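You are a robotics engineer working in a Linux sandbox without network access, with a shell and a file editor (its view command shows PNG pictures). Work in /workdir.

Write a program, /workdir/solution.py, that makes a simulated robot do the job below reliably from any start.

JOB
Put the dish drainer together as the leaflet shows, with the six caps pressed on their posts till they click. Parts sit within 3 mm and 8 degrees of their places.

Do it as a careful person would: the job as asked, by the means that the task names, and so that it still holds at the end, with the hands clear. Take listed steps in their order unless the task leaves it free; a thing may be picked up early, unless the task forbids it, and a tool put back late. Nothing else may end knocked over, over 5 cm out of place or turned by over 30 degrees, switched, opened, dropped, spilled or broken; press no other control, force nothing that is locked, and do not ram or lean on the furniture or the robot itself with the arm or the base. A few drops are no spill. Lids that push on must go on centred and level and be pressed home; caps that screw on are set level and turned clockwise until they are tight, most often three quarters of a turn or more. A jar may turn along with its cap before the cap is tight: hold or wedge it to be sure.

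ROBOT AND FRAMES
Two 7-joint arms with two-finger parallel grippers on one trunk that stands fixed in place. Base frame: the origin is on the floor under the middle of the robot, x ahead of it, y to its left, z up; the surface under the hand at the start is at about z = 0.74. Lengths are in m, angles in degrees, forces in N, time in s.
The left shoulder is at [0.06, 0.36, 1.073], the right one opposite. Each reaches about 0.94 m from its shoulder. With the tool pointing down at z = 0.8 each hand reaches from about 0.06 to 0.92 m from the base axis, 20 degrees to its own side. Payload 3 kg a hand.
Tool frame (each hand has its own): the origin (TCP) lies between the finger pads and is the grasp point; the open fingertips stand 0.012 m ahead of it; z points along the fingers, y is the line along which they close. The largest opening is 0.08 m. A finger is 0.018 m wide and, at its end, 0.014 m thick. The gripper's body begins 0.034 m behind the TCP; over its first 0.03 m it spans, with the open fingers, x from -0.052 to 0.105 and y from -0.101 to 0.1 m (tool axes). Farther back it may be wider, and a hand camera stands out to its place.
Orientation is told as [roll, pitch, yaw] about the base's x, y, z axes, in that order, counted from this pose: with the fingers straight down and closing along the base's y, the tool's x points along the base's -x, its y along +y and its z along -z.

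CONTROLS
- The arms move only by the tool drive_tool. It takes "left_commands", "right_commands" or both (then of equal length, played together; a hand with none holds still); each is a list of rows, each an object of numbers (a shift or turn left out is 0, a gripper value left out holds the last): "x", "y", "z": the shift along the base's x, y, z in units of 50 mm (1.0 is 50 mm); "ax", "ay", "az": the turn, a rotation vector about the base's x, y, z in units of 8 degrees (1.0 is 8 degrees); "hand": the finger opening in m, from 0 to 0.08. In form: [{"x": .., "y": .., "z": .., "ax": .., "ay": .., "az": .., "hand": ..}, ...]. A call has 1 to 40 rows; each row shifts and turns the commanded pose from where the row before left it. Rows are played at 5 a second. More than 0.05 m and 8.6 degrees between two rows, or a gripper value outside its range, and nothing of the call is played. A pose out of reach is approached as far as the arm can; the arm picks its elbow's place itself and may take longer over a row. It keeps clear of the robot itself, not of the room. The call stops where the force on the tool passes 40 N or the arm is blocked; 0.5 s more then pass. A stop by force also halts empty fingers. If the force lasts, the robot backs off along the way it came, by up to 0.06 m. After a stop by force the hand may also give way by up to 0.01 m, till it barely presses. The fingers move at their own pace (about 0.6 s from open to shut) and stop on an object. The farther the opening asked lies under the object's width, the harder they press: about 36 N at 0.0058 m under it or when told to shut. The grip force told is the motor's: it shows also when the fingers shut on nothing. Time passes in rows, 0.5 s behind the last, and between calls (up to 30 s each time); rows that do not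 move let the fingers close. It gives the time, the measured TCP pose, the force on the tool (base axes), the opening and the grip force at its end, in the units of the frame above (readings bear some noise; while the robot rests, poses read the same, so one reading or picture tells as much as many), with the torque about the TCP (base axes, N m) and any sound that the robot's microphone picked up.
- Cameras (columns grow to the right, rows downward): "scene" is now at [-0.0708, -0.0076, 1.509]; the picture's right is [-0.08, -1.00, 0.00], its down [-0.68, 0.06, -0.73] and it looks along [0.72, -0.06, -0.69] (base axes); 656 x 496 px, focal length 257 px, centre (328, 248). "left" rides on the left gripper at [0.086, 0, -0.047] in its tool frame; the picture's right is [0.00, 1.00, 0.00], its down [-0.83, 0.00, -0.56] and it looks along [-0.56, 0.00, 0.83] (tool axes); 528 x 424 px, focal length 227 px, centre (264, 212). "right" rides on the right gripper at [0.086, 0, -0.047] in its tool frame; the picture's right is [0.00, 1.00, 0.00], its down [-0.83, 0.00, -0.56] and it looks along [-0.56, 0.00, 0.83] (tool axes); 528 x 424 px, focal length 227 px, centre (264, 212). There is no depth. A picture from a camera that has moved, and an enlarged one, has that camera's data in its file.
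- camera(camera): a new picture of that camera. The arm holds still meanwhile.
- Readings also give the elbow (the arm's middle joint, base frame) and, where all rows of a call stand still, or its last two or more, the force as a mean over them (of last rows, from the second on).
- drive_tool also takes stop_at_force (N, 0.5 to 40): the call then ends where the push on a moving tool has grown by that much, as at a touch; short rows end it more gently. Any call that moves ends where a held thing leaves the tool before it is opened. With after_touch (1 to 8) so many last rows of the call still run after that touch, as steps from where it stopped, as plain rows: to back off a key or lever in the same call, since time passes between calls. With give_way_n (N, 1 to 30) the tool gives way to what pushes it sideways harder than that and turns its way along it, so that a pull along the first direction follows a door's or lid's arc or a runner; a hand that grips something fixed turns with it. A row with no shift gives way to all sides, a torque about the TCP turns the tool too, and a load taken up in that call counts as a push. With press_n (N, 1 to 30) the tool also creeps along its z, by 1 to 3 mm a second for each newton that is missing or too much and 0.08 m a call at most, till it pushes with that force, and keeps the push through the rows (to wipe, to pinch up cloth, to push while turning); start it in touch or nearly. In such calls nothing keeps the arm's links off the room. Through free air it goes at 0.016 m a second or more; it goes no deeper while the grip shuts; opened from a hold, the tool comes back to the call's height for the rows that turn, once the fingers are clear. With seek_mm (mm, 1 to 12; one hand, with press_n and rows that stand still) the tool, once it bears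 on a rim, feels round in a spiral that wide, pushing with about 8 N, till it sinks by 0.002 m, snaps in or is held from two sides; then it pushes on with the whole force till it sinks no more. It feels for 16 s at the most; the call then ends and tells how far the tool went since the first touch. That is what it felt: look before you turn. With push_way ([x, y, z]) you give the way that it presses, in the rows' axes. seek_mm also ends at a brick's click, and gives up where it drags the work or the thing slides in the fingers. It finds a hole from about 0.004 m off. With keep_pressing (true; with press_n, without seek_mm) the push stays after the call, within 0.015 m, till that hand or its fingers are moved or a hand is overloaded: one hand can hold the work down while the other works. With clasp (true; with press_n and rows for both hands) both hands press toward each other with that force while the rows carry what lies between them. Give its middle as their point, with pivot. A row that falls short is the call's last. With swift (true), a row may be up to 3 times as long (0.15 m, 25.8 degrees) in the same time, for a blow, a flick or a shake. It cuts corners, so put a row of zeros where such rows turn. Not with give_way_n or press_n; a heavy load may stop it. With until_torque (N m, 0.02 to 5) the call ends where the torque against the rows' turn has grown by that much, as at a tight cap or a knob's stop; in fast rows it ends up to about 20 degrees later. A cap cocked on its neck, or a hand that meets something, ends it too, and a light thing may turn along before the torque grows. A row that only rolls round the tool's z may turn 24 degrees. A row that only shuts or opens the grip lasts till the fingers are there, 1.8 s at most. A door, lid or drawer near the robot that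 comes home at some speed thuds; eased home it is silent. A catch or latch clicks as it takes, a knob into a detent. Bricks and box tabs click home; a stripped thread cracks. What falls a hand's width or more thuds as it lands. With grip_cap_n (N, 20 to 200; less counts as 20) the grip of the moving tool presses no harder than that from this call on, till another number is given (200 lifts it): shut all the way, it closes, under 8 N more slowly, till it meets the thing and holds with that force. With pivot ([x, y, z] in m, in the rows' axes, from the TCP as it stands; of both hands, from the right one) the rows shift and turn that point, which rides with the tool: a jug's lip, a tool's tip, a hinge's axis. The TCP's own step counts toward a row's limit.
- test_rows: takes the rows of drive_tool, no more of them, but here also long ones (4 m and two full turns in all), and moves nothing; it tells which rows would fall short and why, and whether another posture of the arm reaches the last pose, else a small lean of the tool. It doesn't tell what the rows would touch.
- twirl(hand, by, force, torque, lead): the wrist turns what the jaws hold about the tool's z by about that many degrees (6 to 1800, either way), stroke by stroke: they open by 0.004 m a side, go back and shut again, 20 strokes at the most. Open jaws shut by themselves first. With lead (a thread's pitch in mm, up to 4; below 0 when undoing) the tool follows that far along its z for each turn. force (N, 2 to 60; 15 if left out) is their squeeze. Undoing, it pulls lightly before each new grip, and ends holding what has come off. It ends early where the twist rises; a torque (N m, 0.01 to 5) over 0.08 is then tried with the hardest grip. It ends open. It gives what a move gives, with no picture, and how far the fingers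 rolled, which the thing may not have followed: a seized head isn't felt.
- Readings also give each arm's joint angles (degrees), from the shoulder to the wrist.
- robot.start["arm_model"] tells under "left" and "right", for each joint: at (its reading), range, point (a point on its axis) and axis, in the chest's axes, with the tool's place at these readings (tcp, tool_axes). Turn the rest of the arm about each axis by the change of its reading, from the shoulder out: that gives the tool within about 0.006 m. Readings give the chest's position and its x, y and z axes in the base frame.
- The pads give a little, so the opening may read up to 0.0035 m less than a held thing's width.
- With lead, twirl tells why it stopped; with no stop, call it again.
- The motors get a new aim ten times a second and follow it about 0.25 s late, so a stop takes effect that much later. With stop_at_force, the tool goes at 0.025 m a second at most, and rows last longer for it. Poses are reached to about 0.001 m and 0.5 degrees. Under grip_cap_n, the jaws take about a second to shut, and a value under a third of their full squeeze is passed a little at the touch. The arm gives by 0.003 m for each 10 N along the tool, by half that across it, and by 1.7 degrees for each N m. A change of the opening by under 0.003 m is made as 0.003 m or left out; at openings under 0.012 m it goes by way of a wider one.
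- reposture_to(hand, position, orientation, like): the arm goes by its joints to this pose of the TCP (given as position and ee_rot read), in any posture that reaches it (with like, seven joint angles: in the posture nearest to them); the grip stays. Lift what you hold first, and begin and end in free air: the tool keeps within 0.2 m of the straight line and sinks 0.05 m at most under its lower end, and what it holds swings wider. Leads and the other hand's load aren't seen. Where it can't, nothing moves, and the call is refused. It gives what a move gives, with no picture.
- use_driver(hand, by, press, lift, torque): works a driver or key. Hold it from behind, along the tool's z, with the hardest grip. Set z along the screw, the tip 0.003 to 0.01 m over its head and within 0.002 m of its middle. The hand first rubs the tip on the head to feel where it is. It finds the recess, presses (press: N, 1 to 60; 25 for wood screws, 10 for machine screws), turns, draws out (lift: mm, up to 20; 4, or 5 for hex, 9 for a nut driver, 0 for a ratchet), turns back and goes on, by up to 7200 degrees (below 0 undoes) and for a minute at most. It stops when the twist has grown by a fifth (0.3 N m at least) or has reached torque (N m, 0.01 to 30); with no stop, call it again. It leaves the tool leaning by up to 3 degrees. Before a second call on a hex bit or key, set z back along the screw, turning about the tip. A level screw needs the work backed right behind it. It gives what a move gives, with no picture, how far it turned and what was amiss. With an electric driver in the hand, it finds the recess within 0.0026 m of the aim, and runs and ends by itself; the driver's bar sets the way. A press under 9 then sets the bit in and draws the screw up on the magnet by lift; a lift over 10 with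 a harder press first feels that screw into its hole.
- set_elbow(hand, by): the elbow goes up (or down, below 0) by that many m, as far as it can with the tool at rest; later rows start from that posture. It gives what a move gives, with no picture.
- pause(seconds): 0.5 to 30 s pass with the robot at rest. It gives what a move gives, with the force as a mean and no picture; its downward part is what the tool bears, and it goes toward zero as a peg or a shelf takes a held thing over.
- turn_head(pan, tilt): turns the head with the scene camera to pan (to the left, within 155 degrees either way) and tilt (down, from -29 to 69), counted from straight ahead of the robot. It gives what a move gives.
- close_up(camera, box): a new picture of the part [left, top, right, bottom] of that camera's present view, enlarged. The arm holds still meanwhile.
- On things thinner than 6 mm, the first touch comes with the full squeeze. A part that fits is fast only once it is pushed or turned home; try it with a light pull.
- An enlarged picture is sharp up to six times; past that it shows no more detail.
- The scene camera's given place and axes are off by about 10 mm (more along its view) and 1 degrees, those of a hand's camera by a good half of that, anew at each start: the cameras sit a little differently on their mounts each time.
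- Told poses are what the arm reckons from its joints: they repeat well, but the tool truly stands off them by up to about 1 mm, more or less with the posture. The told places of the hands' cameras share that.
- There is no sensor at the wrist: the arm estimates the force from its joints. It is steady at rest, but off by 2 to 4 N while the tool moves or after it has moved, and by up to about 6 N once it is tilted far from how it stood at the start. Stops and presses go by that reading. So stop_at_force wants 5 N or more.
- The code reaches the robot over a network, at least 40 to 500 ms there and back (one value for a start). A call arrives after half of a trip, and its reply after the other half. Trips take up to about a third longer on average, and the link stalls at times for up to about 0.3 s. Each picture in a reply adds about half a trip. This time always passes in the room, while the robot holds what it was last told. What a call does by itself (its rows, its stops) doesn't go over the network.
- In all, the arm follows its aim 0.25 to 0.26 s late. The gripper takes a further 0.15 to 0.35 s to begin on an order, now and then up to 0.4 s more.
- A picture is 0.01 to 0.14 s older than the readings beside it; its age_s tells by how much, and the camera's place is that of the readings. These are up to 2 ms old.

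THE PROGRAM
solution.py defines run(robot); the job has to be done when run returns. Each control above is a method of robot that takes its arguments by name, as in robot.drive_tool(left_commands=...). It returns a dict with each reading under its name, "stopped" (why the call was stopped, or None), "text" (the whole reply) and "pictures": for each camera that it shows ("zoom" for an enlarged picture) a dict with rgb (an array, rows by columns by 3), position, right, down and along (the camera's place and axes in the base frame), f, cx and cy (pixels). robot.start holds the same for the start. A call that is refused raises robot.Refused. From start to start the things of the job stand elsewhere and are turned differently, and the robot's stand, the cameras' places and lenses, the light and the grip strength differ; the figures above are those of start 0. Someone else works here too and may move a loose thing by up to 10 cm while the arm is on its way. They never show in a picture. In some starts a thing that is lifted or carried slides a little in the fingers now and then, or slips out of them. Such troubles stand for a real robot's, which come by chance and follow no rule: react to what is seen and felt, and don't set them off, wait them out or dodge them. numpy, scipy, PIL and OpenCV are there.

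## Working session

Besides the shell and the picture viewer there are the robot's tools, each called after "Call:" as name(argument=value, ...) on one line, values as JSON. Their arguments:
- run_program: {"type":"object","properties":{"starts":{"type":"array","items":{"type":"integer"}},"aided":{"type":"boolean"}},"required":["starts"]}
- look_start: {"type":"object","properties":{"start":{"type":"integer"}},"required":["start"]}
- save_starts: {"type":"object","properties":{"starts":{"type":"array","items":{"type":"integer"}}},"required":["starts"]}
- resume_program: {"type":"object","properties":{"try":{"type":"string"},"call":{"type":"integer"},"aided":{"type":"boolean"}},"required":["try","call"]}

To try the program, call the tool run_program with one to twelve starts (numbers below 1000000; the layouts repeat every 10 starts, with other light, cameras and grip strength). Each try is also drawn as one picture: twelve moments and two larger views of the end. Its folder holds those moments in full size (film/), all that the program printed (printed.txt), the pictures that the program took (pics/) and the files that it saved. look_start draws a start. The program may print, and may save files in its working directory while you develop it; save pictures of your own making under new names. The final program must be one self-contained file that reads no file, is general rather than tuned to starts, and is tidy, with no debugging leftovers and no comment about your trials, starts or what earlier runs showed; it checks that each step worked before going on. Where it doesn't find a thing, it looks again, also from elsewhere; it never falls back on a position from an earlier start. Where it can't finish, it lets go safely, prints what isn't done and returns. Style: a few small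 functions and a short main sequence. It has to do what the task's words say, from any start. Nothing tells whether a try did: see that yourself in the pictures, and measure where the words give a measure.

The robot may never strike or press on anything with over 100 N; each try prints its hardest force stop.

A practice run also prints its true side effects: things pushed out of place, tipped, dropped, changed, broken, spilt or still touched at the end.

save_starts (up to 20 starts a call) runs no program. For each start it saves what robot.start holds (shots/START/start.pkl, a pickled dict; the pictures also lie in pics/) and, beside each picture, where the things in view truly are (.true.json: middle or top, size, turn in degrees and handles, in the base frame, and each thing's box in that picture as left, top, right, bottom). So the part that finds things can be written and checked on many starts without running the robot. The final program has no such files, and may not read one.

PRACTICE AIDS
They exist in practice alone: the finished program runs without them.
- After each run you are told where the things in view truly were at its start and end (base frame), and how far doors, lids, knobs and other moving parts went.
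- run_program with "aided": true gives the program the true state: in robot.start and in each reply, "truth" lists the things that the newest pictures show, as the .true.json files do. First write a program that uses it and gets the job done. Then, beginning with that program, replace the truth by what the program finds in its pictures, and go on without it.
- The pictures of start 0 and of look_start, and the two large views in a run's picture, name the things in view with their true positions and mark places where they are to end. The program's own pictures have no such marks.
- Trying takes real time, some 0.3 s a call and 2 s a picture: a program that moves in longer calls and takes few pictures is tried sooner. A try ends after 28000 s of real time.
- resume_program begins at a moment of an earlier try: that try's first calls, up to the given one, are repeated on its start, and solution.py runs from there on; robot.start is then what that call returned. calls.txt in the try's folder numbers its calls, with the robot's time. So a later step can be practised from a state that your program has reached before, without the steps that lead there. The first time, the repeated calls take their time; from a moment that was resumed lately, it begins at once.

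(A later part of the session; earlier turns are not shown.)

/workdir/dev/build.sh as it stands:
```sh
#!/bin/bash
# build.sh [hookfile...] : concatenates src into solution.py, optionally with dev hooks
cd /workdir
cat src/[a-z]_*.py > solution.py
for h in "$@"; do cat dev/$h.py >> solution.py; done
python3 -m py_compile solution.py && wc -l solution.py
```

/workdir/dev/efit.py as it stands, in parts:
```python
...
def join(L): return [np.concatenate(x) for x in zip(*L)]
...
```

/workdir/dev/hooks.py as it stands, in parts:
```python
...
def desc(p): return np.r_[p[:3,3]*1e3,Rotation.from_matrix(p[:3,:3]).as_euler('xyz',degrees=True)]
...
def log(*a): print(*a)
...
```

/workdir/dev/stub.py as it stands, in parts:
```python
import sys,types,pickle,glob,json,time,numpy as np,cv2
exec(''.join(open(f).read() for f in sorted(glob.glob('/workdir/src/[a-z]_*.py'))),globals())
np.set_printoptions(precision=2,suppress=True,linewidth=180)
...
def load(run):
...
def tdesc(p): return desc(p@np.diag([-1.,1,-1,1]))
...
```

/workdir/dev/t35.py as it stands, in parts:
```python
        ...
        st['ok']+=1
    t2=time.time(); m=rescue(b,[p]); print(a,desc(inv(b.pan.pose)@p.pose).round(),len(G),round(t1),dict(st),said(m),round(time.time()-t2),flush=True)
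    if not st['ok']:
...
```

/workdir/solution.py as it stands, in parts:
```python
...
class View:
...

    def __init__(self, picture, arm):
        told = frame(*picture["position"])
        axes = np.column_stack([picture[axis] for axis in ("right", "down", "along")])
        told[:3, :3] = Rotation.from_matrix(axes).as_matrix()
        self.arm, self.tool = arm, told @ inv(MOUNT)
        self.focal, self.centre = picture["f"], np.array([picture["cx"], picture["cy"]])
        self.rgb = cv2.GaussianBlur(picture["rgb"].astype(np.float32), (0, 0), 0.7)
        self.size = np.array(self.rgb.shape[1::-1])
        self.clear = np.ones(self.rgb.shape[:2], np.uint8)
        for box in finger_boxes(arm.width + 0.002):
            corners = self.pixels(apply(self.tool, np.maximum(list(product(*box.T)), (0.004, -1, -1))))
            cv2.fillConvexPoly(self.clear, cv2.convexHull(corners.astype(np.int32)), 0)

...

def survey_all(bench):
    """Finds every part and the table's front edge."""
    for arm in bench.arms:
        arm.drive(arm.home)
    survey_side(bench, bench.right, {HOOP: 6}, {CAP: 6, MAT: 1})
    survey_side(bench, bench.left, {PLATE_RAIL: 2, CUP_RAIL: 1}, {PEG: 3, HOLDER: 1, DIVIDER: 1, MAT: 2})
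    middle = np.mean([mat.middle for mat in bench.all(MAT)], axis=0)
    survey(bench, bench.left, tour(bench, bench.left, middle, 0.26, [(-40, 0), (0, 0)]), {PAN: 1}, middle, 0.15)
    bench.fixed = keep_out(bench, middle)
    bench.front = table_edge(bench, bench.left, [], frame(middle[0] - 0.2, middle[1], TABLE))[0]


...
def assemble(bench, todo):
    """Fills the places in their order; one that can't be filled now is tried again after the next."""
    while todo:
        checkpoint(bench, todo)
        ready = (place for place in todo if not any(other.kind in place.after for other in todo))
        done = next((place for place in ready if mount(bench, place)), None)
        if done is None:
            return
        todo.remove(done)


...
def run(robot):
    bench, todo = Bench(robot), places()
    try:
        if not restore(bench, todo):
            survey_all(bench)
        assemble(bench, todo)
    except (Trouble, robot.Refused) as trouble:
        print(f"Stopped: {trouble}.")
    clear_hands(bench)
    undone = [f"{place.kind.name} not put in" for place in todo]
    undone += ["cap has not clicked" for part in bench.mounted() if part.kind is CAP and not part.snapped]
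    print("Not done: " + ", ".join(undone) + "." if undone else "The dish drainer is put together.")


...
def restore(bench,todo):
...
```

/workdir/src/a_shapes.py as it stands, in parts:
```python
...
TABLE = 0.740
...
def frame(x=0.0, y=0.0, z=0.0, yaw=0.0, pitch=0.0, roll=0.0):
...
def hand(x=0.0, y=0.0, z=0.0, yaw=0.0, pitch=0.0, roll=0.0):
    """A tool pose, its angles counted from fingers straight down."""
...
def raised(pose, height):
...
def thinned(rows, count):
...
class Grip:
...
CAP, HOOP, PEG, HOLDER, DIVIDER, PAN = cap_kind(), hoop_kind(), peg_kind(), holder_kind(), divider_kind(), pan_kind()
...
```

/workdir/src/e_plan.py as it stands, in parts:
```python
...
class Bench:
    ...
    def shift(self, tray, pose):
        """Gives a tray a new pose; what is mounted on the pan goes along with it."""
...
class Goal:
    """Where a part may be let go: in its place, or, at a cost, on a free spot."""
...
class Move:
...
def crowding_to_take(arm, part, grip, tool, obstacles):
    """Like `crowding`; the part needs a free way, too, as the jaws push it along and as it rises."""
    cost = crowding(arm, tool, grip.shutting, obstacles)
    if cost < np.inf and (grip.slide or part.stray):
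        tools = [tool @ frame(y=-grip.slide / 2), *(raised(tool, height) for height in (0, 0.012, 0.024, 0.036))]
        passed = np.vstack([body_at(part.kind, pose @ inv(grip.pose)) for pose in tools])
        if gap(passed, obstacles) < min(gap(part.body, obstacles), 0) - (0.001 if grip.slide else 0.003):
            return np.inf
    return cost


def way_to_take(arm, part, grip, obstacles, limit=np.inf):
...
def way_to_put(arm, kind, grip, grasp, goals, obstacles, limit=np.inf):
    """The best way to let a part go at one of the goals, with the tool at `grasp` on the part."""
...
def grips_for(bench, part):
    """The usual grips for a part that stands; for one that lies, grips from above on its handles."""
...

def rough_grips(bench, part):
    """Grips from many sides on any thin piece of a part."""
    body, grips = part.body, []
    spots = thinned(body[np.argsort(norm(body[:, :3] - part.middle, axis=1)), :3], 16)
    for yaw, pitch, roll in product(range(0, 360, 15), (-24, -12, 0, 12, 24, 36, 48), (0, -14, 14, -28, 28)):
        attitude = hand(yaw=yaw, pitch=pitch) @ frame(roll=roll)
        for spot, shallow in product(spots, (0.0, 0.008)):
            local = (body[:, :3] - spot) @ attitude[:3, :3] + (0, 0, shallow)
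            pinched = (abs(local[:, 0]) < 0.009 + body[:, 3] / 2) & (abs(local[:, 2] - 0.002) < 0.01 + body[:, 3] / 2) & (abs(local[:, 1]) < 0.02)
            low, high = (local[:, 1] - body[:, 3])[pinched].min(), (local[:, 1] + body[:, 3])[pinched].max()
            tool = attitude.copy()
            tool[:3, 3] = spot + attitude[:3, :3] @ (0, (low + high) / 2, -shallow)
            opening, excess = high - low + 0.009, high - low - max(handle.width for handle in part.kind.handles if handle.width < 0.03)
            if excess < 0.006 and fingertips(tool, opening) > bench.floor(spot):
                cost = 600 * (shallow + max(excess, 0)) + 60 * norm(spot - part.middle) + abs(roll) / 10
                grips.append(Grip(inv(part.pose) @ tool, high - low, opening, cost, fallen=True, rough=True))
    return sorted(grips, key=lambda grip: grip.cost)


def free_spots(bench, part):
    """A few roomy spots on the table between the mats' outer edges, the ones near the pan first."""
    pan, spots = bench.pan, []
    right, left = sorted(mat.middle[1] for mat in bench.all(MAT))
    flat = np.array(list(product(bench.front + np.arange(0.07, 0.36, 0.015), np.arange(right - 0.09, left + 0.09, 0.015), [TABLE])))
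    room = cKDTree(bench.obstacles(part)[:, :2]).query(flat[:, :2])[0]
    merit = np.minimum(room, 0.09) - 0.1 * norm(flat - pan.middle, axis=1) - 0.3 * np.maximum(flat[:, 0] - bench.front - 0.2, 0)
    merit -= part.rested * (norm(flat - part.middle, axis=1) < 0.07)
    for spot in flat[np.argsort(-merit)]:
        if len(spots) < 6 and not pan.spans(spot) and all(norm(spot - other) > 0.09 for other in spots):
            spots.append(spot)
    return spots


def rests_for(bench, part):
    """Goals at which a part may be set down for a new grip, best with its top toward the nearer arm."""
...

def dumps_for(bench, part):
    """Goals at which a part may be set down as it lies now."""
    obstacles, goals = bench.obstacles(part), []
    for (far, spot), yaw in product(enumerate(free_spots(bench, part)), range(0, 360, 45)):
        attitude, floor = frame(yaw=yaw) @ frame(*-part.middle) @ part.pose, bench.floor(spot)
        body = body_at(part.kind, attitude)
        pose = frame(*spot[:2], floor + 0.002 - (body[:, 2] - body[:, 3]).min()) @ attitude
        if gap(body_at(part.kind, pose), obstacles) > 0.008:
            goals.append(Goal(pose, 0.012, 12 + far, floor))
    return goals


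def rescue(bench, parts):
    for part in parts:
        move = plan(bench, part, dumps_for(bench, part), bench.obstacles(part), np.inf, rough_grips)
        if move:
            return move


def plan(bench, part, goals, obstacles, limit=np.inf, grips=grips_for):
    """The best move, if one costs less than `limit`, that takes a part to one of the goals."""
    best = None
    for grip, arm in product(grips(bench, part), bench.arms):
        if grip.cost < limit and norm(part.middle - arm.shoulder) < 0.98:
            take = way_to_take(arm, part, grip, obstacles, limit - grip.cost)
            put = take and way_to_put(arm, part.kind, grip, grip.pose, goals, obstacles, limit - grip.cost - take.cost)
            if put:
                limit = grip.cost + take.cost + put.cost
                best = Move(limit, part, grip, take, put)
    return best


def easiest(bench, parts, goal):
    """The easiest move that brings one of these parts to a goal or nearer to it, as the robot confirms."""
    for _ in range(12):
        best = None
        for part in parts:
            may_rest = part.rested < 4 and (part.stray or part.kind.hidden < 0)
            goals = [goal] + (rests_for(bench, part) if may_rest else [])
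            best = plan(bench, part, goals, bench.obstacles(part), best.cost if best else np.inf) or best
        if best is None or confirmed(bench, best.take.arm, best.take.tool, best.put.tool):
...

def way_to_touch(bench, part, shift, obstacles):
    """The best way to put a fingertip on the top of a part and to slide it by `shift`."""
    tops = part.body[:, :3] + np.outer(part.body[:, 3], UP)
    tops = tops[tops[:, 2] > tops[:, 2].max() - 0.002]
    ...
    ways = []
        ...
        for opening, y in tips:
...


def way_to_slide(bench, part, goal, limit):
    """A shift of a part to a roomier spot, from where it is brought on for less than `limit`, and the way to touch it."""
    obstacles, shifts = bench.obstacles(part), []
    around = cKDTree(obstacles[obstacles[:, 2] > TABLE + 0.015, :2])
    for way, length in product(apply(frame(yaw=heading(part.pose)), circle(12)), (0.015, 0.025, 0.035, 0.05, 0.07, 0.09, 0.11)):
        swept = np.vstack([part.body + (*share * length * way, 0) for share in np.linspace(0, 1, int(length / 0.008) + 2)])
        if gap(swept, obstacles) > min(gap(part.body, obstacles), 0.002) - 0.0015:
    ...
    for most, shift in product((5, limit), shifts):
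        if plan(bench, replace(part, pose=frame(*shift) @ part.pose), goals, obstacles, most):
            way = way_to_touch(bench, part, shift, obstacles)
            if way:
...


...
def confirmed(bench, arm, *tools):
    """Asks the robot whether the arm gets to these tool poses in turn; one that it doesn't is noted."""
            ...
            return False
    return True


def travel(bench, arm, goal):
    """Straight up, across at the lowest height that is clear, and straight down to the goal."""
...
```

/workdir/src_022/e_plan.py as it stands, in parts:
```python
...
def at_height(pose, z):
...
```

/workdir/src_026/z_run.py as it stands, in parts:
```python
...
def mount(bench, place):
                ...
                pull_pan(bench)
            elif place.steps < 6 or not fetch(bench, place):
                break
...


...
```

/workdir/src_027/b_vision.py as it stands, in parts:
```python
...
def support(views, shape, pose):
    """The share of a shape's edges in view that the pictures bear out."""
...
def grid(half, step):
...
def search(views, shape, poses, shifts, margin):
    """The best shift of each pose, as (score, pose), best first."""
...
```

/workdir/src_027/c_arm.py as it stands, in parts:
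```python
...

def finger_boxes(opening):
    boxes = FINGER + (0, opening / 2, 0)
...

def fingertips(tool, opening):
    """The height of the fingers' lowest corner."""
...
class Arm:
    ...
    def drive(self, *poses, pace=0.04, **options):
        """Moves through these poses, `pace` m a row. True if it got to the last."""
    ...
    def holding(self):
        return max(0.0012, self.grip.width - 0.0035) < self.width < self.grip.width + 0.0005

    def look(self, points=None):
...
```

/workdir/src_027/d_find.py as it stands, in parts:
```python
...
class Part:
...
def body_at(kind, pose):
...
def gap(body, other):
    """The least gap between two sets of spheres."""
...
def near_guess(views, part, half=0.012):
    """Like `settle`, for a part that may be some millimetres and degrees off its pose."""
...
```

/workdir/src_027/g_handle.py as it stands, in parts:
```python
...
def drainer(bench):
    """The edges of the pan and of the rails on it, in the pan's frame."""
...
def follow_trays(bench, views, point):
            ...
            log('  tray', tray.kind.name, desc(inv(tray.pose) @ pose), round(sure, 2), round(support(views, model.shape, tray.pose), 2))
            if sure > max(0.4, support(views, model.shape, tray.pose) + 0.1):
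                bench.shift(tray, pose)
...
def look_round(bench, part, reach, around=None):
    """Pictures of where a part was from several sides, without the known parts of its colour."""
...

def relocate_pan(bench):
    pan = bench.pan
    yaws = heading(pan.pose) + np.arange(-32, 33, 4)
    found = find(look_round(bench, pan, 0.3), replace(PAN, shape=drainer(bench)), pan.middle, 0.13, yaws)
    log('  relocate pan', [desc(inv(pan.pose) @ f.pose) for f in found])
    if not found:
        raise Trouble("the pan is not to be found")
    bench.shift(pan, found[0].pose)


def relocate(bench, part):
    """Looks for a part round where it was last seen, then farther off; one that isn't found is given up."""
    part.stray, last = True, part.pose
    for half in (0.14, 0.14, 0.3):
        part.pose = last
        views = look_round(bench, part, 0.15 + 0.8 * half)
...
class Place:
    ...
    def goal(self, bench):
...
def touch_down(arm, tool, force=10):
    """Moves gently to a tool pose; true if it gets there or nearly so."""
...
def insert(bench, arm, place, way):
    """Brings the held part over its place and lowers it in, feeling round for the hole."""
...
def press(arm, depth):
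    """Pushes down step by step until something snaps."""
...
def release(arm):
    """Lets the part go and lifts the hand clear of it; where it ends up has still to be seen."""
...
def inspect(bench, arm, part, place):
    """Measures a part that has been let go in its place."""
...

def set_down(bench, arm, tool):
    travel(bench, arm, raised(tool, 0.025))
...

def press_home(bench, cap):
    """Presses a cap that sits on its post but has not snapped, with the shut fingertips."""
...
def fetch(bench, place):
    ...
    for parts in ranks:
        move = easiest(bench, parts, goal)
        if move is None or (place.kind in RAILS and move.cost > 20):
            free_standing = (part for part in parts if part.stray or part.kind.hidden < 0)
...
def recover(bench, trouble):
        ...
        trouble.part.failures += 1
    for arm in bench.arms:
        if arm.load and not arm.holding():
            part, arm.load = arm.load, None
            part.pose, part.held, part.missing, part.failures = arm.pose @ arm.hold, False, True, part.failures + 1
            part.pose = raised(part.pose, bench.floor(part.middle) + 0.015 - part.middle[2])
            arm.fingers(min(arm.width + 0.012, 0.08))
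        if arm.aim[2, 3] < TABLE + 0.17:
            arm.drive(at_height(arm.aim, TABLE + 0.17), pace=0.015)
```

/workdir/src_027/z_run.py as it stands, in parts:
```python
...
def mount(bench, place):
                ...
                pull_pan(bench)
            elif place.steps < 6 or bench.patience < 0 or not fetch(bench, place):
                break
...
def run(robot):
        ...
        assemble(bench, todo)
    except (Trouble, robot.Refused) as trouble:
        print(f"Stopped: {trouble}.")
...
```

```bash
cd /workdir; sed -n 215,426p src/a_shapes.py
```

```text
    def cut(eye):
        rows = shape(eye)
        return rows[rows[:, 2] > height]
    return cut


def unhidden(shape, spheres):
    """A shape without the edges that lie behind these spheres."""
    def cut(eye):
        rows, centres = shape(eye), spheres[:, :3] - eye
        sight = rows[:, :3] - eye
        depth = unit(sight) @ centres.T
        behind = (depth ** 2 > dot(centres, centres) - spheres[:, 3] ** 2) & (depth > 0)
        return rows[~(behind & (depth < norm(sight, axis=1)[:, None])).any(1)]
    return cut


def balls(corners, radius):
    """Spheres along a line: the coarse body of a part, for clearances."""
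    points = np.vstack([corners[0], along(corners, max(radius, 0.004))[0], corners[-1]])
    return np.c_[points, np.full(len(points), radius)]


def lip(line, radius, colour):
    """The outline of a tray's rolled rim, except where the wall below it shows."""
    rod = wire(line, radius, colour, 0.008)

    def shape(eye):
        rows = rod(eye)
        out = np.cross(rows[:, 3:6], UP)
        return rows[(dot(rows[:, 6:9], out) < 0) & (dot(unit(eye - rows[:, :3]), out) < 0.3)]
    return shape


# ---------------------------------------------------------------- the parts
# A part's origin is the middle of its foot, with the axes that it has in the finished drainer:
# x runs from the cup rail back to the plate rails, y along the rails, away from the socket.

RAIL_X = (0.078, 0.0, -0.072)
RAIL_Y, SHOULDER, RAIL_TOP, PAN_FLOOR = 0.039, 0.032, 0.046, 0.007
POSTS = [(x, RAIL_Y + y) for y in (0.103, -0.103) for x in RAIL_X]
HOOP_Y = 0.031 * np.arange(2.5, -3, -1)
PEG_Y = (-0.066, 0.0, 0.066)
SOCKET = (0.030, -0.1195)
PAN_RIM = rectangle(0.1016, 0.158, 0.0199, 0.0013, -0.0013, corner=0.012)


@dataclass(eq=False)
class Kind:
    name: str
    colour: int
    shape: object           # its edges
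    body: np.ndarray        # spheres that fill it
    height: float
    period: int             # it looks the same after this turn about z; 0 if it is round
    freedom: tuple          # how far it may stand off a guess: mm along, degrees about x, y, z
    foot: float = TABLE + 0.004     # how high its foot is while it waits to be used
    hidden: float = -1.0    # so much of it is hidden in its stand or its hole
    lead: float = 0.0       # how deep it goes in, from the first touch
    drop: float = 0.0       # how far above its place it may be let go
    grips: tuple = ()       # how to take it as it stands
    handles: tuple = ()     # where to take it if it has fallen
    rests: tuple = ()       # (pitch, roll) at which it may be set down, the best first
    outline: object = None  # the edges to search for, where they are others
    margin: float = 0.0025  # how far to both sides of an edge a search looks

    @property
    def size(self):
        return norm(np.ptp(self.body[:, :3], axis=0)) + 2 * self.body[:, 3].max()


@dataclass(eq=False)
class Grip:
    pose: np.ndarray        # of the tool, in the part's frame
    width: float
    opening: float
    cost: float = 0.0
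    slide: float = 0.0      # the open jaws stand this far off the part and push it along as they shut
    fallen: bool = False    # it was made for a part that lies, and fits only that part's present pose
    rough: bool = False     # the part may turn as the jaws shut, so it is good only for setting it down

    @property
    def start(self):
        return self.pose @ frame(y=self.slide)

    @property
    def shutting(self):
        """The openings that the jaws pass through."""
        return np.arange(self.opening, 0, -0.016)

    @property
    def loose(self):
        """The opening that lets the part go."""
        return self.width + 0.009


@dataclass(eq=False)
class Handle:
    centre: tuple
    width: float
    axis: np.ndarray        # a rod is taken across its axis, anything else along it
    rod: bool = False


def tip_depth(pitch):
    """How far the fingertips reach below the grasp point."""
    return 0.012 * np.cos(np.radians(pitch)) + 0.009 * abs(np.sin(np.radians(pitch)))


def rail_kind(name, colour, holes, radius):
    bores = [(y, radius) for y in holes] + [(y, 0.0048) for y in (-0.103, 0.103)]
    shape = joined(block(list(product((-0.011, 0.011), (-0.115, 0.115), (0, 0.014))), colour, 0.007),
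                   *(hole(y, 0.014, r, colour) for y, r in bores))
    body = np.vstack([balls([(x, -0.108, 0.007), (x, 0.108, 0.007)], 0.007) for x in (-0.004, 0.004)])
    grips = [Grip(hand(0, y, 0.0025 + tip_depth(pitch), -90, pitch), 0.022, opening, abs(y - 0.025) * 50 + cost)
             for y in (0.025, 0.012, 0.038) for pitch in (0, 10, -10, 20) for opening, cost in ((0.036, 0), (0.028, 2))]
    handles = [Handle((0, y, 0.007), width, axis) for y in (-0.05, -0.025, 0, 0.025, 0.05)
               for width, axis in ((0.022, X), (0.014, UP))]
    return Kind(name, colour, shape, body, 0.014, 180, (5, 5, 2, 0, 0, 3), lead=0.024, grips=grips,
                handles=handles, rests=((0, 0), (40, 0)))


def cap_kind():
    shape = joined(lathe([(0, 0), (0.009, 0), (0.009, 0.013), (0.007, 0.016), (0, 0.016)], TEAL),
                   moved(hole(0, 0, 0.0047, TEAL), frame(roll=180)))
    slides = [(0.026 + 2 * abs(slide), 5, slide) for slide in np.arange(-0.024, 0.025, 0.004)]
    grips = [Grip(hand(0, 0, 0.003 + tip_depth(pitch), 0, pitch), 0.018, *jaws)
             for jaws in [(0.032, 0, 0), (0.025, 2, 0), *slides] for pitch in range(-24, 49, 6)]
    grips += [Grip(hand(x, 0, z + tip_depth(pitch), 0, pitch), 0.018, opening, cost + 4 + 400 * z, slide)
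              for opening, cost, slide in slides for pitch in range(-18, 19, 6)
              for x, z in ((-0.004, 0.003), (0.004, 0.003), (0, 0.009))]
    return Kind("cap", TEAL, shape, np.array([(0, 0, 0.008, 0.009)]), 0.016, 0, (5, 5, 3, 0, 0, 0),
                lead=0.010, grips=grips, handles=[Handle((0, 0, z), 0.018, UP, True) for z in (0.008, 0.012, 0.016)],
                rests=((0, 0), (28, 0), (90, 0), (118, 0)))


def hoop_kind():
    bend = np.radians(np.linspace(0, 90, 10))
    half = [(0.039, 0, 0.018)] + [(0.0175 + 0.0215 * np.cos(a), 0, 0.067 + 0.0215 * np.sin(a)) for a in bend]
    line = half + [(-x, y, z) for x, y, z in half[::-1]]
    collar = [(0, 0.012), (0.006, 0.012), (0.006, 0.015), (0.0045, 0.0165)]
    tenon = [(0, 0), (0.003, 0), (0.003, 0.005)]
    shape = joined(wire(line, 0.0035, TEAL), *(lathe(end, TEAL, x) for end in (collar, tenon) for x in (-0.039, 0.039)))
    body = np.vstack([balls(line, 0.0035)] + [balls([(x, 0, 0.003), (x, 0, 0.014)], 0.003) for x in (-0.039, 0.039)])
    grips = [Grip(frame(z=0.0885, roll=roll) @ hand(pitch=pitch), 0.007, 0.024)
             for roll in range(-28, 29, 7) for pitch in range(-21, 22, 7)]
    handles = [Handle((x, 0, z), 0.007, UP, True) for x in (-0.039, 0.039) for z in (0.063, 0.05, 0.035)]
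    return Kind("hoop", TEAL, shape, body, 0.092, 180, (5, 5, 1, 2, 0.3, 3), TABLE + 0.005, 0.0115, 0.012, 0.004, grips,
                [*handles, Handle((0, 0, 0.0885), 0.007, X, True)], ((0, 90), (0, 60), (0, 30)))


def peg_kind():
    shape = joined(lathe([(0, 0), (0.0035, 0), (0.0045, 0.001), (0.0045, 0.006)], YELLOW),
                   lathe([(0, 0.012), (0.0075, 0.012), (0.0075, 0.11), (0.0045, 0.113), (0, 0.113)], YELLOW))
    grips = [Grip(hand(0, 0, 0.098, 0, pitch), 0.015, 0.03) for pitch in range(-30, 31, 6)]
    return Kind("peg", YELLOW, shape, balls([(0, 0, 0.0075), (0, 0, 0.1055)], 0.0075), 0.113, 0, (5, 5, 0.5, 0.7, 0.7, 0),
                TABLE + 0.005, 0.0115, 0.012, 0.0, grips, [Handle((0, 0, z), 0.015, UP, True) for z in (0.098, 0.08, 0.06, 0.04)],
                ((90, 0), (60, 0), (30, 0)))


def holder_kind():
    shape = joined(block(np.vstack([rectangle(0.044, 0.027, z, corner=0.004)[1:] for z in (0, 0.085)]), TEAL),
                   brim(rectangle(0.0415, 0.0245, 0.085, corner=0.002), -1, TEAL))
    body = np.vstack([balls(rectangle(0.041, 0.024, z), 0.003) for z in np.linspace(0.003, 0.082, 8)])
    grips = [Grip(hand(0, 0, z, 0, pitch), 0.054, 0.072, (z - 0.078) * 100)
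             for z in (0.078, 0.083) for pitch in range(-35, 36, 7)]
    grips += [Grip(hand(0.0427, 0, 0.079, yaw, pitch), 0.003, 0.016, 2)
              for yaw in (-90, 90) for pitch in range(-28, 29, 7)]
    handles = [Handle((x, 0, z), 0.054, Y) for x in (-0.033, 0.033) for z in (0.012, 0.073)]
    handles += [Handle((x, y, 0.078), 0.003, X) for x in (-0.0427, 0.0427) for y in (-0.008, 0, 0.008)]
    return Kind("holder", TEAL, shape, body, 0.085, 180, (5, 5, 1, 0, 0, 5), lead=0.020, drop=0.012, grips=grips,
                handles=handles, rests=((0, 0), (25, 0), (0, 22), (90, 0), (112, 0)))


def divider_kind():
    face = [(0.021, 0), (0.023, 0.002), (0.023, 0.085), (0.014, 0.101)]
    shape = block([(x, side * y, z) for x in (-0.002, 0.002) for side in (-1, 1) for y, z in face], CREAM, 0.003)
    body = np.vstack([balls([(0, y, 0.002), (0, y, 0.099 if abs(y) < 0.02 else 0.085)], 0.002)
                      for y in (-0.021, -0.011, 0, 0.011, 0.021)])
    grips = [Grip(hand(0, 0, 0.082, 0, pitch), 0.046, 0.062) for pitch in range(-35, 36, 7)]
    return Kind("divider", CREAM, shape, body, 0.101, 180, (5, 5, 1, 1, 2, 3), hidden=0.022, lead=0.082, drop=0.045,
                grips=grips, handles=[Handle((0, 0, 0.08), 0.046, Y), Handle((0, 0, 0.065), 0.046, Y), Handle((0, 0, 0.09), 0.004, X)],
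                rests=((90, 0), (60, 0), (30, 0)))


def pin(x, y, foot):
    return lathe([(0.0045, foot), (0.0045, 0.0545), (0.003, 0.056), (0, 0.056)], CREAM, x, y)


def post(x, y):
    return joined(lathe([(0, 0.007), (0.009, 0.007), (0.009, 0.032), (0.0045, 0.032)], CREAM, x, y), pin(x, y, 0.033))


def pan_kind():
    socket = joined(brim(rectangle(0.0446, 0.0276, 0.0272, *SOCKET), -1, CREAM),
                    brim(rectangle(0.0478, 0.0308, 0.0272, *SOCKET, corner=0.003), 1, CREAM))
    body = np.vstack([balls(PAN_RIM, 0.002), balls(rectangle(0.0985, 0.155, 0.012, 0.0013, -0.0013, 0.012), 0.002)[::2]]
                     + [balls(rectangle(0.046, 0.029, z, *SOCKET), 0.002) for z in (0.015, 0.025)]
                     + [balls([(x, y, 0.012), (x, y, 0.024)], 0.009) for x, y in POSTS]
                     + [balls([(x, y, 0.034), (x, y, 0.0515)], 0.0045) for x, y in POSTS])
    return Kind("pan", CREAM, joined(socket, *(post(x, y) for x, y in POSTS)), body, 0.02, 360, (5, 5, 1, 0, 0, 3),
                TABLE + 0.001, outline=lip(PAN_RIM, 0.002, PLAIN), margin=0.007)


PLATE_RAIL = rail_kind("plate rail", YELLOW, HOOP_Y, 0.0034)
CUP_RAIL = rail_kind("cup rail", BROWN, PEG_Y, 0.0047)
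RAILS = PLATE_RAIL, CUP_RAIL
CAP, HOOP, PEG, HOLDER, DIVIDER, PAN = cap_kind(), hoop_kind(), peg_kind(), holder_kind(), divider_kind(), pan_kind()
MAT = Kind("mat", PLAIN, joined(block(list(product((-0.169, 0.169), (-0.139, 0.139), (0, 0.012))), PLAIN, 0.009),
                                brim(rectangle(0.166, 0.136, 0.012), -1, PLAIN)),
           balls(rectangle(0.1675, 0.1375, 0.0103), 0.0017), 0.012, 180, (5, 5, 0.5, 0, 0, 3),
           TABLE + 0.001, margin=0.007)
```

```bash
cd /workdir; cp -r src src_028pre; python3 - <<'E'
import re
def sub(f,a,b,n=1):
    s=open(f).read(); assert s.count(a)>=1,(f,a); assert n==0 or s.count(a)==n,(f,a,s.count(a)); open(f,'w').write(s.replace(a,b))
# --- arm
sub('src/c_arm.py','''def finger_boxes(opening):''','''class Stuck(Exception):
    """The job can't go on."""


def finger_boxes(opening):''')
sub('src/c_arm.py','''        return max(0.0012, self.grip.width - 0.0035) < self.width < self.grip.width + 0.0005
''','''        least = 0.0 if self.grip.rough else self.grip.width - 0.0035
        return max(0.0012, least) < self.width < self.grip.width + 0.0005
''')
# --- plan
s=open('src/e_plan.py').read()
i=s.index('def rough_grips'); j=s.index('def free_spots')
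s=s[:i]+'''def rough_grips(bench, part):
    """Grips from many sides on any thin piece of a part, for when its handles are out of reach."""
    body, grips = part.body, []
    spots = thinned(body[np.argsort(norm(body[:, :3] - part.middle, axis=1)), :3], 16)
    offsets = [(x, 0, z) for x in (0, -0.006, 0.006) for z in (0, 0.006, 0.01)] if part.kind is CAP else [(0, 0, 0), (0, 0, 0.008)]
    widest = max(handle.width for handle in part.kind.handles if handle.width < 0.03)
    for yaw, pitch, roll in product(range(0, 360, 15), range(-24, 49, 12), (0, -14, 14, -28, 28)):
        attitude = hand(yaw=yaw, pitch=pitch) @ frame(roll=roll)
        for spot, offset in product(spots, offsets):
            x, y, z = ((body[:, :3] - spot) @ attitude[:3, :3] + offset).T
            pinched = (np.maximum(abs(x) - 0.009, abs(z - 0.002) - 0.01) < body[:, 3] / 2) & (abs(y) < 0.02)
            low, high = (y - body[:, 3])[pinched].min(), (y + body[:, 3])[pinched].max()
            tool, width = attitude.copy(), high - low
            tool[:3, 3] = spot + attitude[:3, :3] @ ((low + high) / 2 * Y - offset)
            if width < widest + 0.006 and fingertips(tool, width + 0.009) > bench.floor(spot):
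                cost = 600 * (norm(offset) + max(width - widest, 0)) + 60 * norm(spot - part.middle) + abs(roll) / 10
                grips.append(Grip(inv(part.pose) @ tool, width, width + 0.009, cost, fallen=True, rough=True))
    return sorted(grips, key=lambda grip: grip.cost)


'''+s[j:]
i=s.index('def dumps_for'); j=s.index('def way_to_touch')
s=s[:i]+'''def dumps_for(bench, part):
    """Goals within easy reach at which a part may be set down as it lies now."""
    obstacles, goals = bench.obstacles(part), []
    for spot, yaw in product(free_spots(bench, part), range(0, 360, 45)):
        attitude, floor = frame(yaw=yaw) @ frame(*-part.middle) @ part.pose, bench.floor(spot)
        body = body_at(part.kind, attitude)
        pose = frame(*spot[:2], floor + 0.002 - (body[:, 2] - body[:, 3]).min()) @ attitude
        if gap(body_at(part.kind, pose), obstacles) > 0.008:
            stretch = min(norm(spot - arm.shoulder) for arm in bench.arms) - 0.78
            goals.append(Goal(pose, 0.012, 12 + 100 * max(stretch, 0), floor))
    return sorted(goals, key=lambda goal: goal.cost)


def plan(bench, part, grips, goals, obstacles, limit):
    """The best move, if one costs less than `limit`, that takes a part to one of the goals."""
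    best = None
    for grip, arm in product(grips, bench.arms):
        if grip.cost < limit and norm(part.middle - arm.shoulder) < 0.98:
            take = way_to_take(arm, part, grip, obstacles, limit - grip.cost)
            put = take and way_to_put(arm, part.kind, grip, grip.pose, goals, obstacles, limit - grip.cost - take.cost)
            if put:
                limit = grip.cost + take.cost + put.cost
                best = Move(limit, part, grip, take, put)
    return best


def easiest(bench, choices):
    """The easiest move for one of the (part, grips, goals) given that the robot confirms."""
    for _ in range(12):
        best = None
        for part, grips, goals in choices:
            best = plan(bench, part, grips, goals, bench.obstacles(part), best.cost if best else np.inf) or best
        if best is None or confirmed(bench, best.take.arm, best.take.tool, best.put.tool):
            return best
    return None


def move_on(bench, parts, goal):
    """A move that brings one of these parts to a goal, or to a spot where it gets a better grip."""
    return easiest(bench, [(part, grips_for(bench, part), [goal] + (rests_for(bench, part) if part.may_rest else []))
                           for part in parts])


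def move_out(bench, parts):
    """A move that brings one of these parts out of a tight spot, however it is gripped."""
    return easiest(bench, [(part, rough_grips(bench, part), dumps_for(bench, part)) for part in parts if part.may_rest])


'''+s[j:]
s=s.replace('''        if plan(bench, replace(part, pose=frame(*shift) @ part.pose), goals, obstacles, most):
''','''        there = replace(part, pose=frame(*shift) @ part.pose)
        if plan(bench, there, grips_for(bench, there), goals, obstacles, most):
''')
s=s.replace('''    obstacles, shifts = bench.obstacles(part), []
    around =''','''    obstacles, shifts = bench.obstacles(part), []
    if min(z - radius - bench.floor((x, y, z)) for x, y, z, radius in part.body) > 0.004:
        return None
    around =''')
s=s.replace('''for height in (0, 0.012, 0.024, 0.036))]''','''for height in np.arange(0, 0.1, 0.012))]''')
open('src/e_plan.py','w').write(s)
sub('src/d_find.py','''    @property
    def middle(self):''','''    @property
    def may_rest(self):
        """Whether it may be set down on the way; one from a stand would not stay upright."""
        return self.rested < 4 and (self.stray or self.kind.hidden < 0)

    @property
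    def middle(self):''')
# --- handle
s=open('src/g_handle.py').read()
i=s.index('def relocate_pan'); j=s.index('def relocate(bench')
s=s[:i]+'''def relocate_pan(bench):
    """Looks for the drainer round where it was last seen."""
    pan, model = bench.pan, replace(PAN, shape=drainer(bench))
    turned = [pan.pose @ frame(yaw=yaw) for yaw in range(-30, 31, 5)]
    for reach in (0.3, 0.24, 0.36):
        views = look_round(bench, pan, reach)
        rough = search(views, model.shape, turned, grid(0.12, 0.005), 0.004)[:3]
        pose, sure = max((near_guess(views, Part(model, pose)) for _, pose in rough), key=lambda entry: entry[1])
        log('  relocate pan', desc(inv(pan.pose) @ pose), round(sure, 2))
        if sure > 0.3:
            return bench.shift(pan, pose)
    raise Stuck("the pan is not to be found")


'''+s[j:]
open('src/g_handle.py','w').write(s)
sub('src/g_handle.py','if sure > max(0.4, support(views, model.shape, tray.pose) + 0.1):','if sure > max(0.25, support(views, model.shape, tray.pose) + 0.12):')
s=open('src/g_handle.py').read()
i=s.index('def set_down'); j=s.index('def press_home')
s=s[:i]+'''def way_on(bench, arm, goals):
    """The best way to let the held part go: at one of these goals or on a free spot."""
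    part = arm.load
    goals = dumps_for(bench, part) if arm.grip.rough else goals + rests_for(bench, part)
    return way_to_put(arm, part.kind, arm.grip, inv(arm.hold), goals, bench.obstacles(part))


def set_down(bench, arm, way):
    """Sets the held part down in this way or, if there is none, where it came from."""
    tool = way.tool if way else arm.source
    travel(bench, arm, raised(tool, 0.025))
    touch_down(arm, tool, 7)
    if way is None:
        arm.refused.append(tool)
    arm.load.rested += 1
    release(arm)


def deliver(bench, arm, place):
    """Puts the held part into its place or, if this grip is not good for that, down for a new one."""
    part, direct = arm.load, place.goal(bench)
    way = way_on(bench, arm, [direct] * (part.kind is place.kind and arm.jams < 2 and place.steps > 3))
    if way: log('  way', round(way.cost, 1), way.goal.cost, round(way.drop, 3), tdesc(way.tool))
    if way is None or way.goal is not direct:
        return set_down(bench, arm, way)
    arm.snapped = False
    insert(bench, arm, place, way)
    if part.kind is CAP:
        press(arm, 0.014)
        part.snapped = arm.snapped
    release(arm)
    inspect(bench, arm, part, place)


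'''+s[j:]
s=s.replace('''        move = easiest(bench, parts, goal)
''','''        move = move_on(bench, parts, goal)
''')
s=s.replace('''                return True
        if move:
            log(place.kind.name,''','''                return True
        move = move or move_out(bench, parts)
        if move:
            log('ROUGH' * move.grip.rough, place.kind.name,''')
s=s.replace('''            arm.drive(at_height(arm.aim, TABLE + 0.17), pace=0.015)
''','''            arm.drive(at_height(arm.aim, TABLE + 0.17), pace=0.015)
    if bench.patience < 0:
        raise Stuck(f"too much has gone wrong; last, {trouble}")
''')
open('src/g_handle.py','w').write(s)
sub('src/z_run.py','place.steps < 6 or bench.patience < 0 or not fetch','place.steps < 6 or not fetch')
sub('src/z_run.py','except (Trouble, robot.Refused) as trouble:','except (Trouble, Stuck, robot.Refused) as trouble:')
sub('src/z_run.py','''    for arm in bench.arms:
        if arm.load:
            arm.drive(at_height(arm.aim, TABLE), stop_at_force=6)
            release(arm)
        try:
            travel(bench, arm, arm.home)
        except Trouble as trouble:
''','''    for arm in bench.arms:
        try:
            if arm.load:
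                set_down(bench, arm, way_on(bench, arm, []))
        except Trouble:
            arm.drive(at_height(arm.aim, TABLE), stop_at_force=6)
            release(arm)
    for arm in bench.arms:
        try:
            travel(bench, arm, arm.home)
        except Trouble as trouble:
''')
E
sed -i 's/m=rescue(b,\[p\])/m=move_out(b,[p])/' dev/t35.py; for r in 61 62 63 64 65 68 69 73; do echo == $r; grep -B3 "NO WAY" runs/027_start$r/log.txt | grep -E "closer|NO WAY" | uniq | head -4 | cut -c1-120; done
```

```text
== 61
NO WAY cap
  closer [107, 108, 109, 110] [ 783.66 -106.05  749.44   89.77   -2.77   -0.26] 0.91
NO WAY cap
  closer [139, 140, 141, 142] [ 685.27  -24.77  773.68   -0.02   -0.22 -179.39] 0.85
== 62
  closer [145, 146, 147, 148] [ 767.19  -88.1   766.81 -103.33    6.69  -45.89] 0.72
NO WAY hoop
NO WAY peg
NO WAY hoop
== 63
  closer [45, 46, 47, 48] [ 591.7   121.96  762.76   -5.23  -35.46 -178.93] 0.9
NO WAY cup rail
== 64
  closer [45, 46, 47, 48] [586.22  -2.46 766.45 -90.78 -86.19 -94.57] 0.91
NO WAY cup rail
== 65
NO WAY hoop
== 68
  closer [39, 40, 41, 42] [840.81  11.69 750.83   8.59  88.81  39.09] 0.72
NO WAY plate rail
== 69
NO WAY cap
NO WAY peg
NO WAY cap
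NO WAY peg
== 73
NO WAY cap
NO WAY peg
NO WAY cap
NO WAY peg
```

```bash
cd /workdir; for r in 61 62 65 69 73; do echo == $r; grep -E "closer|NO WAY" runs/027_start$r/log.txt | uniq | sed -E 's/ +/ /g' | cut -c1-100 | head -9; done; grep -ln "easiest\|plan(" dev/*.py
```

```text
== 61
 closer [69, 70, 71, 72] [ 761.59 -102.16 748.78 83.18 -69.32 9.02] 0.63
NO WAY cap
 closer [91, 92, 93, 94] [728.23 -75.51 771.5 95.46 -36.13 143.33] 0.72
 closer [107, 108, 109, 110] [ 783.66 -106.05 749.44 89.77 -2.77 -0.26] 0.91
NO WAY cap
 closer [129, 130, 131, 132] [685.7 -25.73 777.15 -6.24 -3.9 0.41] 0.8
 closer [139, 140, 141, 142] [ 685.27 -24.77 773.68 -0.02 -0.22 -179.39] 0.85
NO WAY cap
NO WAY hoop
== 62
 closer [56, 57, 58, 59] [ 633.94 -235.23 745.39 -0.49 0.22 90.2 ] 0.99
 closer [89, 90, 91, 92] [ 823.09 -467.54 745.31 0.02 0.32 -175.3 ] 0.82
 closer [99, 100, 101, 102] [ 586.05 -149.16 748.18 -0.21 -0.42 -10.25] 0.98
 closer [145, 146, 147, 148] [ 767.19 -88.1 766.81 -103.33 6.69 -45.89] 0.72
NO WAY hoop
NO WAY peg
NO WAY hoop
NO WAY peg
 closer [195, 196, 197] [1013.93 -243.25 744.67 16.41 3.84 79.12] 0.15
== 65
 closer [63, 64, 65, 66] [626.72 171.46 748. -0.53 -0.31 92.8 ] 0.95
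 closer [121, 122, 123, 124] [704.71 26.7 751.29 63.65 2.99 174.42] 0.51
NO WAY hoop
 closer [137, 138, 139, 140] [608.14 113.47 748.08 0.02 -0.03 42.19] 0.55
NO WAY hoop
== 69
 closer [45, 46, 47, 48] [613.98 126.85 760.37 -5.99 0.08 178.93] 1.17
 closer [79, 80, 81, 82] [ 731.91 -112.54 748.29 11.48 4.55 -14.22] 0.49
 closer [95, 96, 97, 98] [ 733.69 -118.99 748.27 -10.15 -10.15 135.65] 0.5
NO WAY cap
NO WAY peg
NO WAY cap
NO WAY peg
NO WAY cap
NO WAY peg
== 73
 closer [36, 37, 38, 39] [680.78 339.5 745.39 0.09 0.78 179.83] 1.15
 closer [56, 57, 58, 59] [573.06 74.47 773.24 -0.02 -0.24 179.86] 1.03
 closer [84, 85, 86, 87] [728.17 -57.58 755.91 80.99 59.54 82.71] 0.62
NO WAY cap
 closer [152, 153, 154, 155] [656.98 137.61 751.17 58.46 -5.25 -85.28] 0.85
NO WAY cap
NO WAY peg
NO WAY cap
NO WAY peg
dev/solution_023.py
dev/t14.py
dev/t18.py
dev/t19.py
dev/t24.py
dev/t28.py
dev/t29.py
dev/t30.py
dev/t31.py
dev/t32.py
dev/t33.py
dev/t6.py
```

```bash
cd /workdir; (timeout 550 python3 dev/t35.py 61:69:cap 61:107:cap 69:95:cap 73:84:cap 73:152:peg 65:121:hoop > /tmp/a.txt 2>&1 &) ; timeout 550 python3 dev/t35.py 62:145:hoop 63:45:cup 64:45:cup 68:39:plate 2>&1 | cut -c1-260; sleep 20; cut -c1-260 /tmp/a.txt
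```

```text
62:145:hoop [ 117.  -77.   24. -103.    7.  -47.] 2026 3 {'reach': 3284, 'crowd': 668, 'ok': 100} right c19.1 take2.2 rest12 [ 795. -113.  762.    0.    0.   30.] put [ 663. -320.  768.    0.    0.  -15.] drop0.000 o0.018 s0.000 4
63:45:cup [ -57.   84.   22.   -5.  -35. -179.] 4791 3 {'reach': 4939, 'crowd': 2891, 'ok': 1752} left c17.6 take2.1 rest12 [595. 121. 771.  14.  12. -90.] put [673. 401. 767.  14.  12. -45.] drop0.000 o0.028 s0.000 27
64:45:cup [-61.  61.  25. -91. -86. -95.] 4445 4 {'reach': 4175, 'ok': 1061, 'crowd': 3654} left c18.6 take4.0 rest12 [ 590.  -38.  768.    0.    0. -105.] put [729. 261. 767.   0.   0.  30.] drop0.000 o0.025 s0.000 20
68:39:plate [194. -76.  11.   9.  89.  39.] 1749 2 {'reach': 3184, 'crowd': 225, 'ok': 89} left c35.9 take1.2 rest20.177660893921292 [792. 108. 763.   0.   0. -60.] put [781. 280. 771.   0.   0. -60.] drop0.004 o0.023 s0.000 4
61:69:cap [116.   8.   8.  83. -69.   8.] 720 1 {'reach': 933, 'crowd': 482, 'ok': 25} right c20.4 take0.4 rest12 [ 768. -110.  759.   -0.    0.   -0.] put [ 703. -404.  766.    0.    0.  -90.] drop0.000 o0.027 s0.000 4
61:107:cap [136.   4.   8.  90.  -3.  -1.] 768 2 {'reach': 1107, 'ok': 82, 'crowd': 347} right c18.9 take3.1 rest12 [ 784. -114.  755.    0.    0.  165.] put [ 643. -383.  762.    0.    0.   30.] drop0.000 o0.027 s0.000 3
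69:95:cap [  88. -105.    7.  -10.  -10.  136.] 696 2 {'reach': 821, 'crowd': 571} None 2
     [ 734. -121.  762.    0.    0.   60.] 0.027 -2.0 pan6 reach 0.084 w -40
     [ 733. -122.  762.    0.  -12.   75.] 0.027 -2.0 pan6 reach 0.105 w -58
     [ 734. -122.  762.    0.  -12.   90.] 0.027 -2.0 pan9 reach 0.096 w -74
73:84:cap [ 83. -95.  15.  81.  60.  82.] 768 2 {'crowd': 731, 'reach': 805} None 3
     [736. -59. 762.   0. -12.  75.] 0.027 -2.0 pan6 reach 0.082 w -53
     [736. -58. 763.   0.   0.  75.] 0.027 -2.0 pan6 reach 0.059 w -51
     [736. -59. 762.   0. -12.  90.] 0.027 -2.0 pan6 reach 0.073 w -69
73:152:peg [ 11. 102.  10.  58.  -5. -85.] 5370 2 {'crowd': 7659, 'reach': 1747, 'lift': 1334} None 29
     [588. 135. 800.  -0. -12. -15.] 0.029 -0.9 cup rail9 reach 0.266 w 9
     [588. 135. 800.  -0. -12. -15.] 0.029 -0.9 cup rail9 reach 0.100 w 61
     [584. 136. 798.   0.  48. 180.] 0.025 -1.0 cap10 reach 0.312 w -156
65:121:hoop [ 56. -62.  10.  64.   3. 174.] 3349 2 {'reach': 2950, 'crowd': 3748} None 8
     [692. 107. 790.   0. -12.  -0.] 0.017 -3.5 hoop1 reach 0.156 w 23
     [692. 107. 790.   0. -12.  -0.] 0.017 -3.5 hoop1 reach 0.047 w 38
     [692. 107. 790.   0.   0.  -0.] 0.017 -3.5 hoop1 reach 0.121 w 22
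```

```bash
cd /workdir; cat dev/slip.py; grep -n "log(" src/*.py | grep -vE "^[^:]+:[0-9]+: *log\(" | cut -c1-170; grep -n "arm.text\|self.text\|_calls\|desc(" src/*.py | grep -v "log(" | cut -c1-150
```

```text
# ---- dev only: emulated drops (the fingers open in mid carry)
_rng=[None]; _picks={}; _due=[False]; _SL={}
_pick=pick
def pick(bench,move):
    if _rng[0] is None:
        _rng[0]=r=np.random.default_rng(int(abs(sum(bench.left.robot.start['left_position']))*1e5)+_SEED)
        for k,(n,p) in _WHICH.items():
            if r.random()<p: _SL[k]=int(r.integers(n))
        log('SLIPS',_SL)
    _pick(bench,move); k=move.part.kind.name; _picks[k]=_picks.get(k,-1)+1
    _due[0]=_SL.get(k)==_picks[k]
_drive=Arm.drive
def _dr(s,*poses,**o):
    if _due[0] and s.load and len(poses)>4:
        _due[0]=False; k=max(1,int(len(poses)*_rng[0].uniform(*_SPAN)))
        _drive(s,*poses[:k]); s.opening=min(s.width+.014,.08); _drive(s,*poses[k:k+2],pace=.02); s.fingers(0.0)
        log('EMULATED DROP',s.load.kind.name,desc(s.pose@s.hold)); return False
    return _drive(s,*poses,**o)
Arm.drive=_dr
_SEED=0
_WHICH={'plate rail':(2,.3),'cup rail':(1,.2),'cap':(6,.8),'hoop':(6,1),'peg':(3,.9),'holder':(1,.4),'divider':(1,.5)}
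_SPAN=(.6,.97)
_WHICH={'plate rail':(2,.25),'cup rail':(1,.2),'cap':(6,1),'hoop':(6,.8),'peg':(3,.7),'holder':(1,.3),'divider':(1,.4)}
src/b_vision.py:11:    red, green, blue = np.log(rgb + 4).transpose(2, 0, 1)
src/c_arm.py:100:        if "every row is in reach" not in reply["text"]: log('  TEST', tdesc(poses[-1]), reply["text"][:400])
src/d_find.py:132:    filled = (count > 1) & ((np.log(np.maximum(match, 0.1)) * seen).sum(0) > -0.3 * count * (count - 1.5))
src/g_handle.py:284:    if way: log('  way', round(way.cost, 1), way.goal.cost, round(way.drop, 3), tdesc(way.tool))
src/c_arm.py:73:        self.width, self.text = reply[f"{self.name}_width"], reply["text"]
src/g_handle.py:171:        desc(inv(arm.pose) @ loose @ inv(tight) @ arm.pose), round(also, 2))
```

```bash
cd /workdir; cat > dev/clean.py <<'E'
# clean.py [out]: the program without its development lines
import ast,glob,sys,re
s=''.join(open(f).read() for f in sorted(glob.glob('/workdir/src/[a-z]_*.py')))
def devcall(n): return isinstance(n,ast.Expr) and isinstance(n.value,ast.Call) and getattr(n.value.func,'id','') in('log','checkpoint')
drop=set()
for n in ast.walk(ast.parse(s)):
    if devcall(n): drop|=set(range(n.lineno,n.end_lineno+1))
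s='\n'.join(l for i,l in enumerate(s.split('\n'),1) if i not in drop)
def sub(a,b):
    global s
    assert s.count(a)==1,a; s=s.replace(a,b)
sub('''        if not restore(bench, todo):
            survey_all(bench)
''','''        survey_all(bench)
''')
sub('self.width, self.text = reply[f"{self.name}_width"], reply["text"]','self.width = reply[f"{self.name}_width"]')
t=ast.parse(s)
# unused names
import builtins
top={n.name for n in t.body if isinstance(n,(ast.FunctionDef,ast.ClassDef))}|{x.id for n in t.body if isinstance(n,ast.Assign) for tt in n.targets for x in ast.walk(tt) if isinstance(x,ast.Name)}|{(a.asname or a.name) for n in t.body if isinstance(n,(ast.Import,ast.ImportFrom)) for a in n.names}
loads={n.id for n in ast.walk(t) if isinstance(n,ast.Name) and isinstance(n.ctx,ast.Load)}
attrs={n.attr for n in ast.walk(t) if isinstance(n,ast.Attribute) and isinstance(n.ctx,ast.Load)}
print('unused top:',top-loads-{'run'})
print('unused members:',{m.name if isinstance(m,ast.FunctionDef) else m.target.id for c in t.body if isinstance(c,ast.ClassDef) for m in c.body if isinstance(m,(ast.FunctionDef,ast.AnnAssign))}-attrs-{'__init__'})
print('unused attrs:',{n.attr for n in ast.walk(t) if isinstance(n,ast.Attribute) and isinstance(n.ctx,ast.Store)}-attrs)
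for f in [m for n in t.body for m in ([n] if isinstance(n,ast.FunctionDef) else n.body if isinstance(n,ast.ClassDef) else []) if isinstance(m,ast.FunctionDef)]:
    st={n.id for n in ast.walk(f) if isinstance(n,ast.Name) and isinstance(n.ctx,ast.Store)}|{a.arg for a in ast.walk(f) if isinstance(a,ast.arg)}|{n.name for n in ast.walk(f) if isinstance(n,(ast.FunctionDef,ast.ExceptHandler)) and n is not f and n.name}
    ld={n.id for n in ast.walk(f) if isinstance(n,ast.Name) and isinstance(n.ctx,ast.Load)}
    if st-ld-{'_','self'}: print('unused in',f.name,st-ld-{'_','self'})
    if ld-st-top-set(dir(builtins)): print('UNDEFINED in',f.name,ld-st-top-set(dir(builtins)))
print('lines',s.count('\n'),'longest',max(map(len,s.split('\n'))))
open(sys.argv[1] if len(sys.argv)>1 else '/workdir/solution.py','w').write(s)
E
python3 dev/clean.py /tmp/clean.py
cat >> dev/slip.py <<'E'
_SPAN=(.45,.97)
_WHICH={'plate rail':(2,.3),'cup rail':(1,.3),'cap':(6,.6),'hoop':(6,.6),'peg':(3,.0),'holder':(1,.3),'divider':(1,.0)}
E
dev/build.sh hooks slip; cp -r src src_028
```

```text
unused top: set()
unused members: set()
unused attrs: set()
unused in table_edge {'eye'}
unused in sight {'sure'}
lines 1925 longest 140
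2043 solution.py
```

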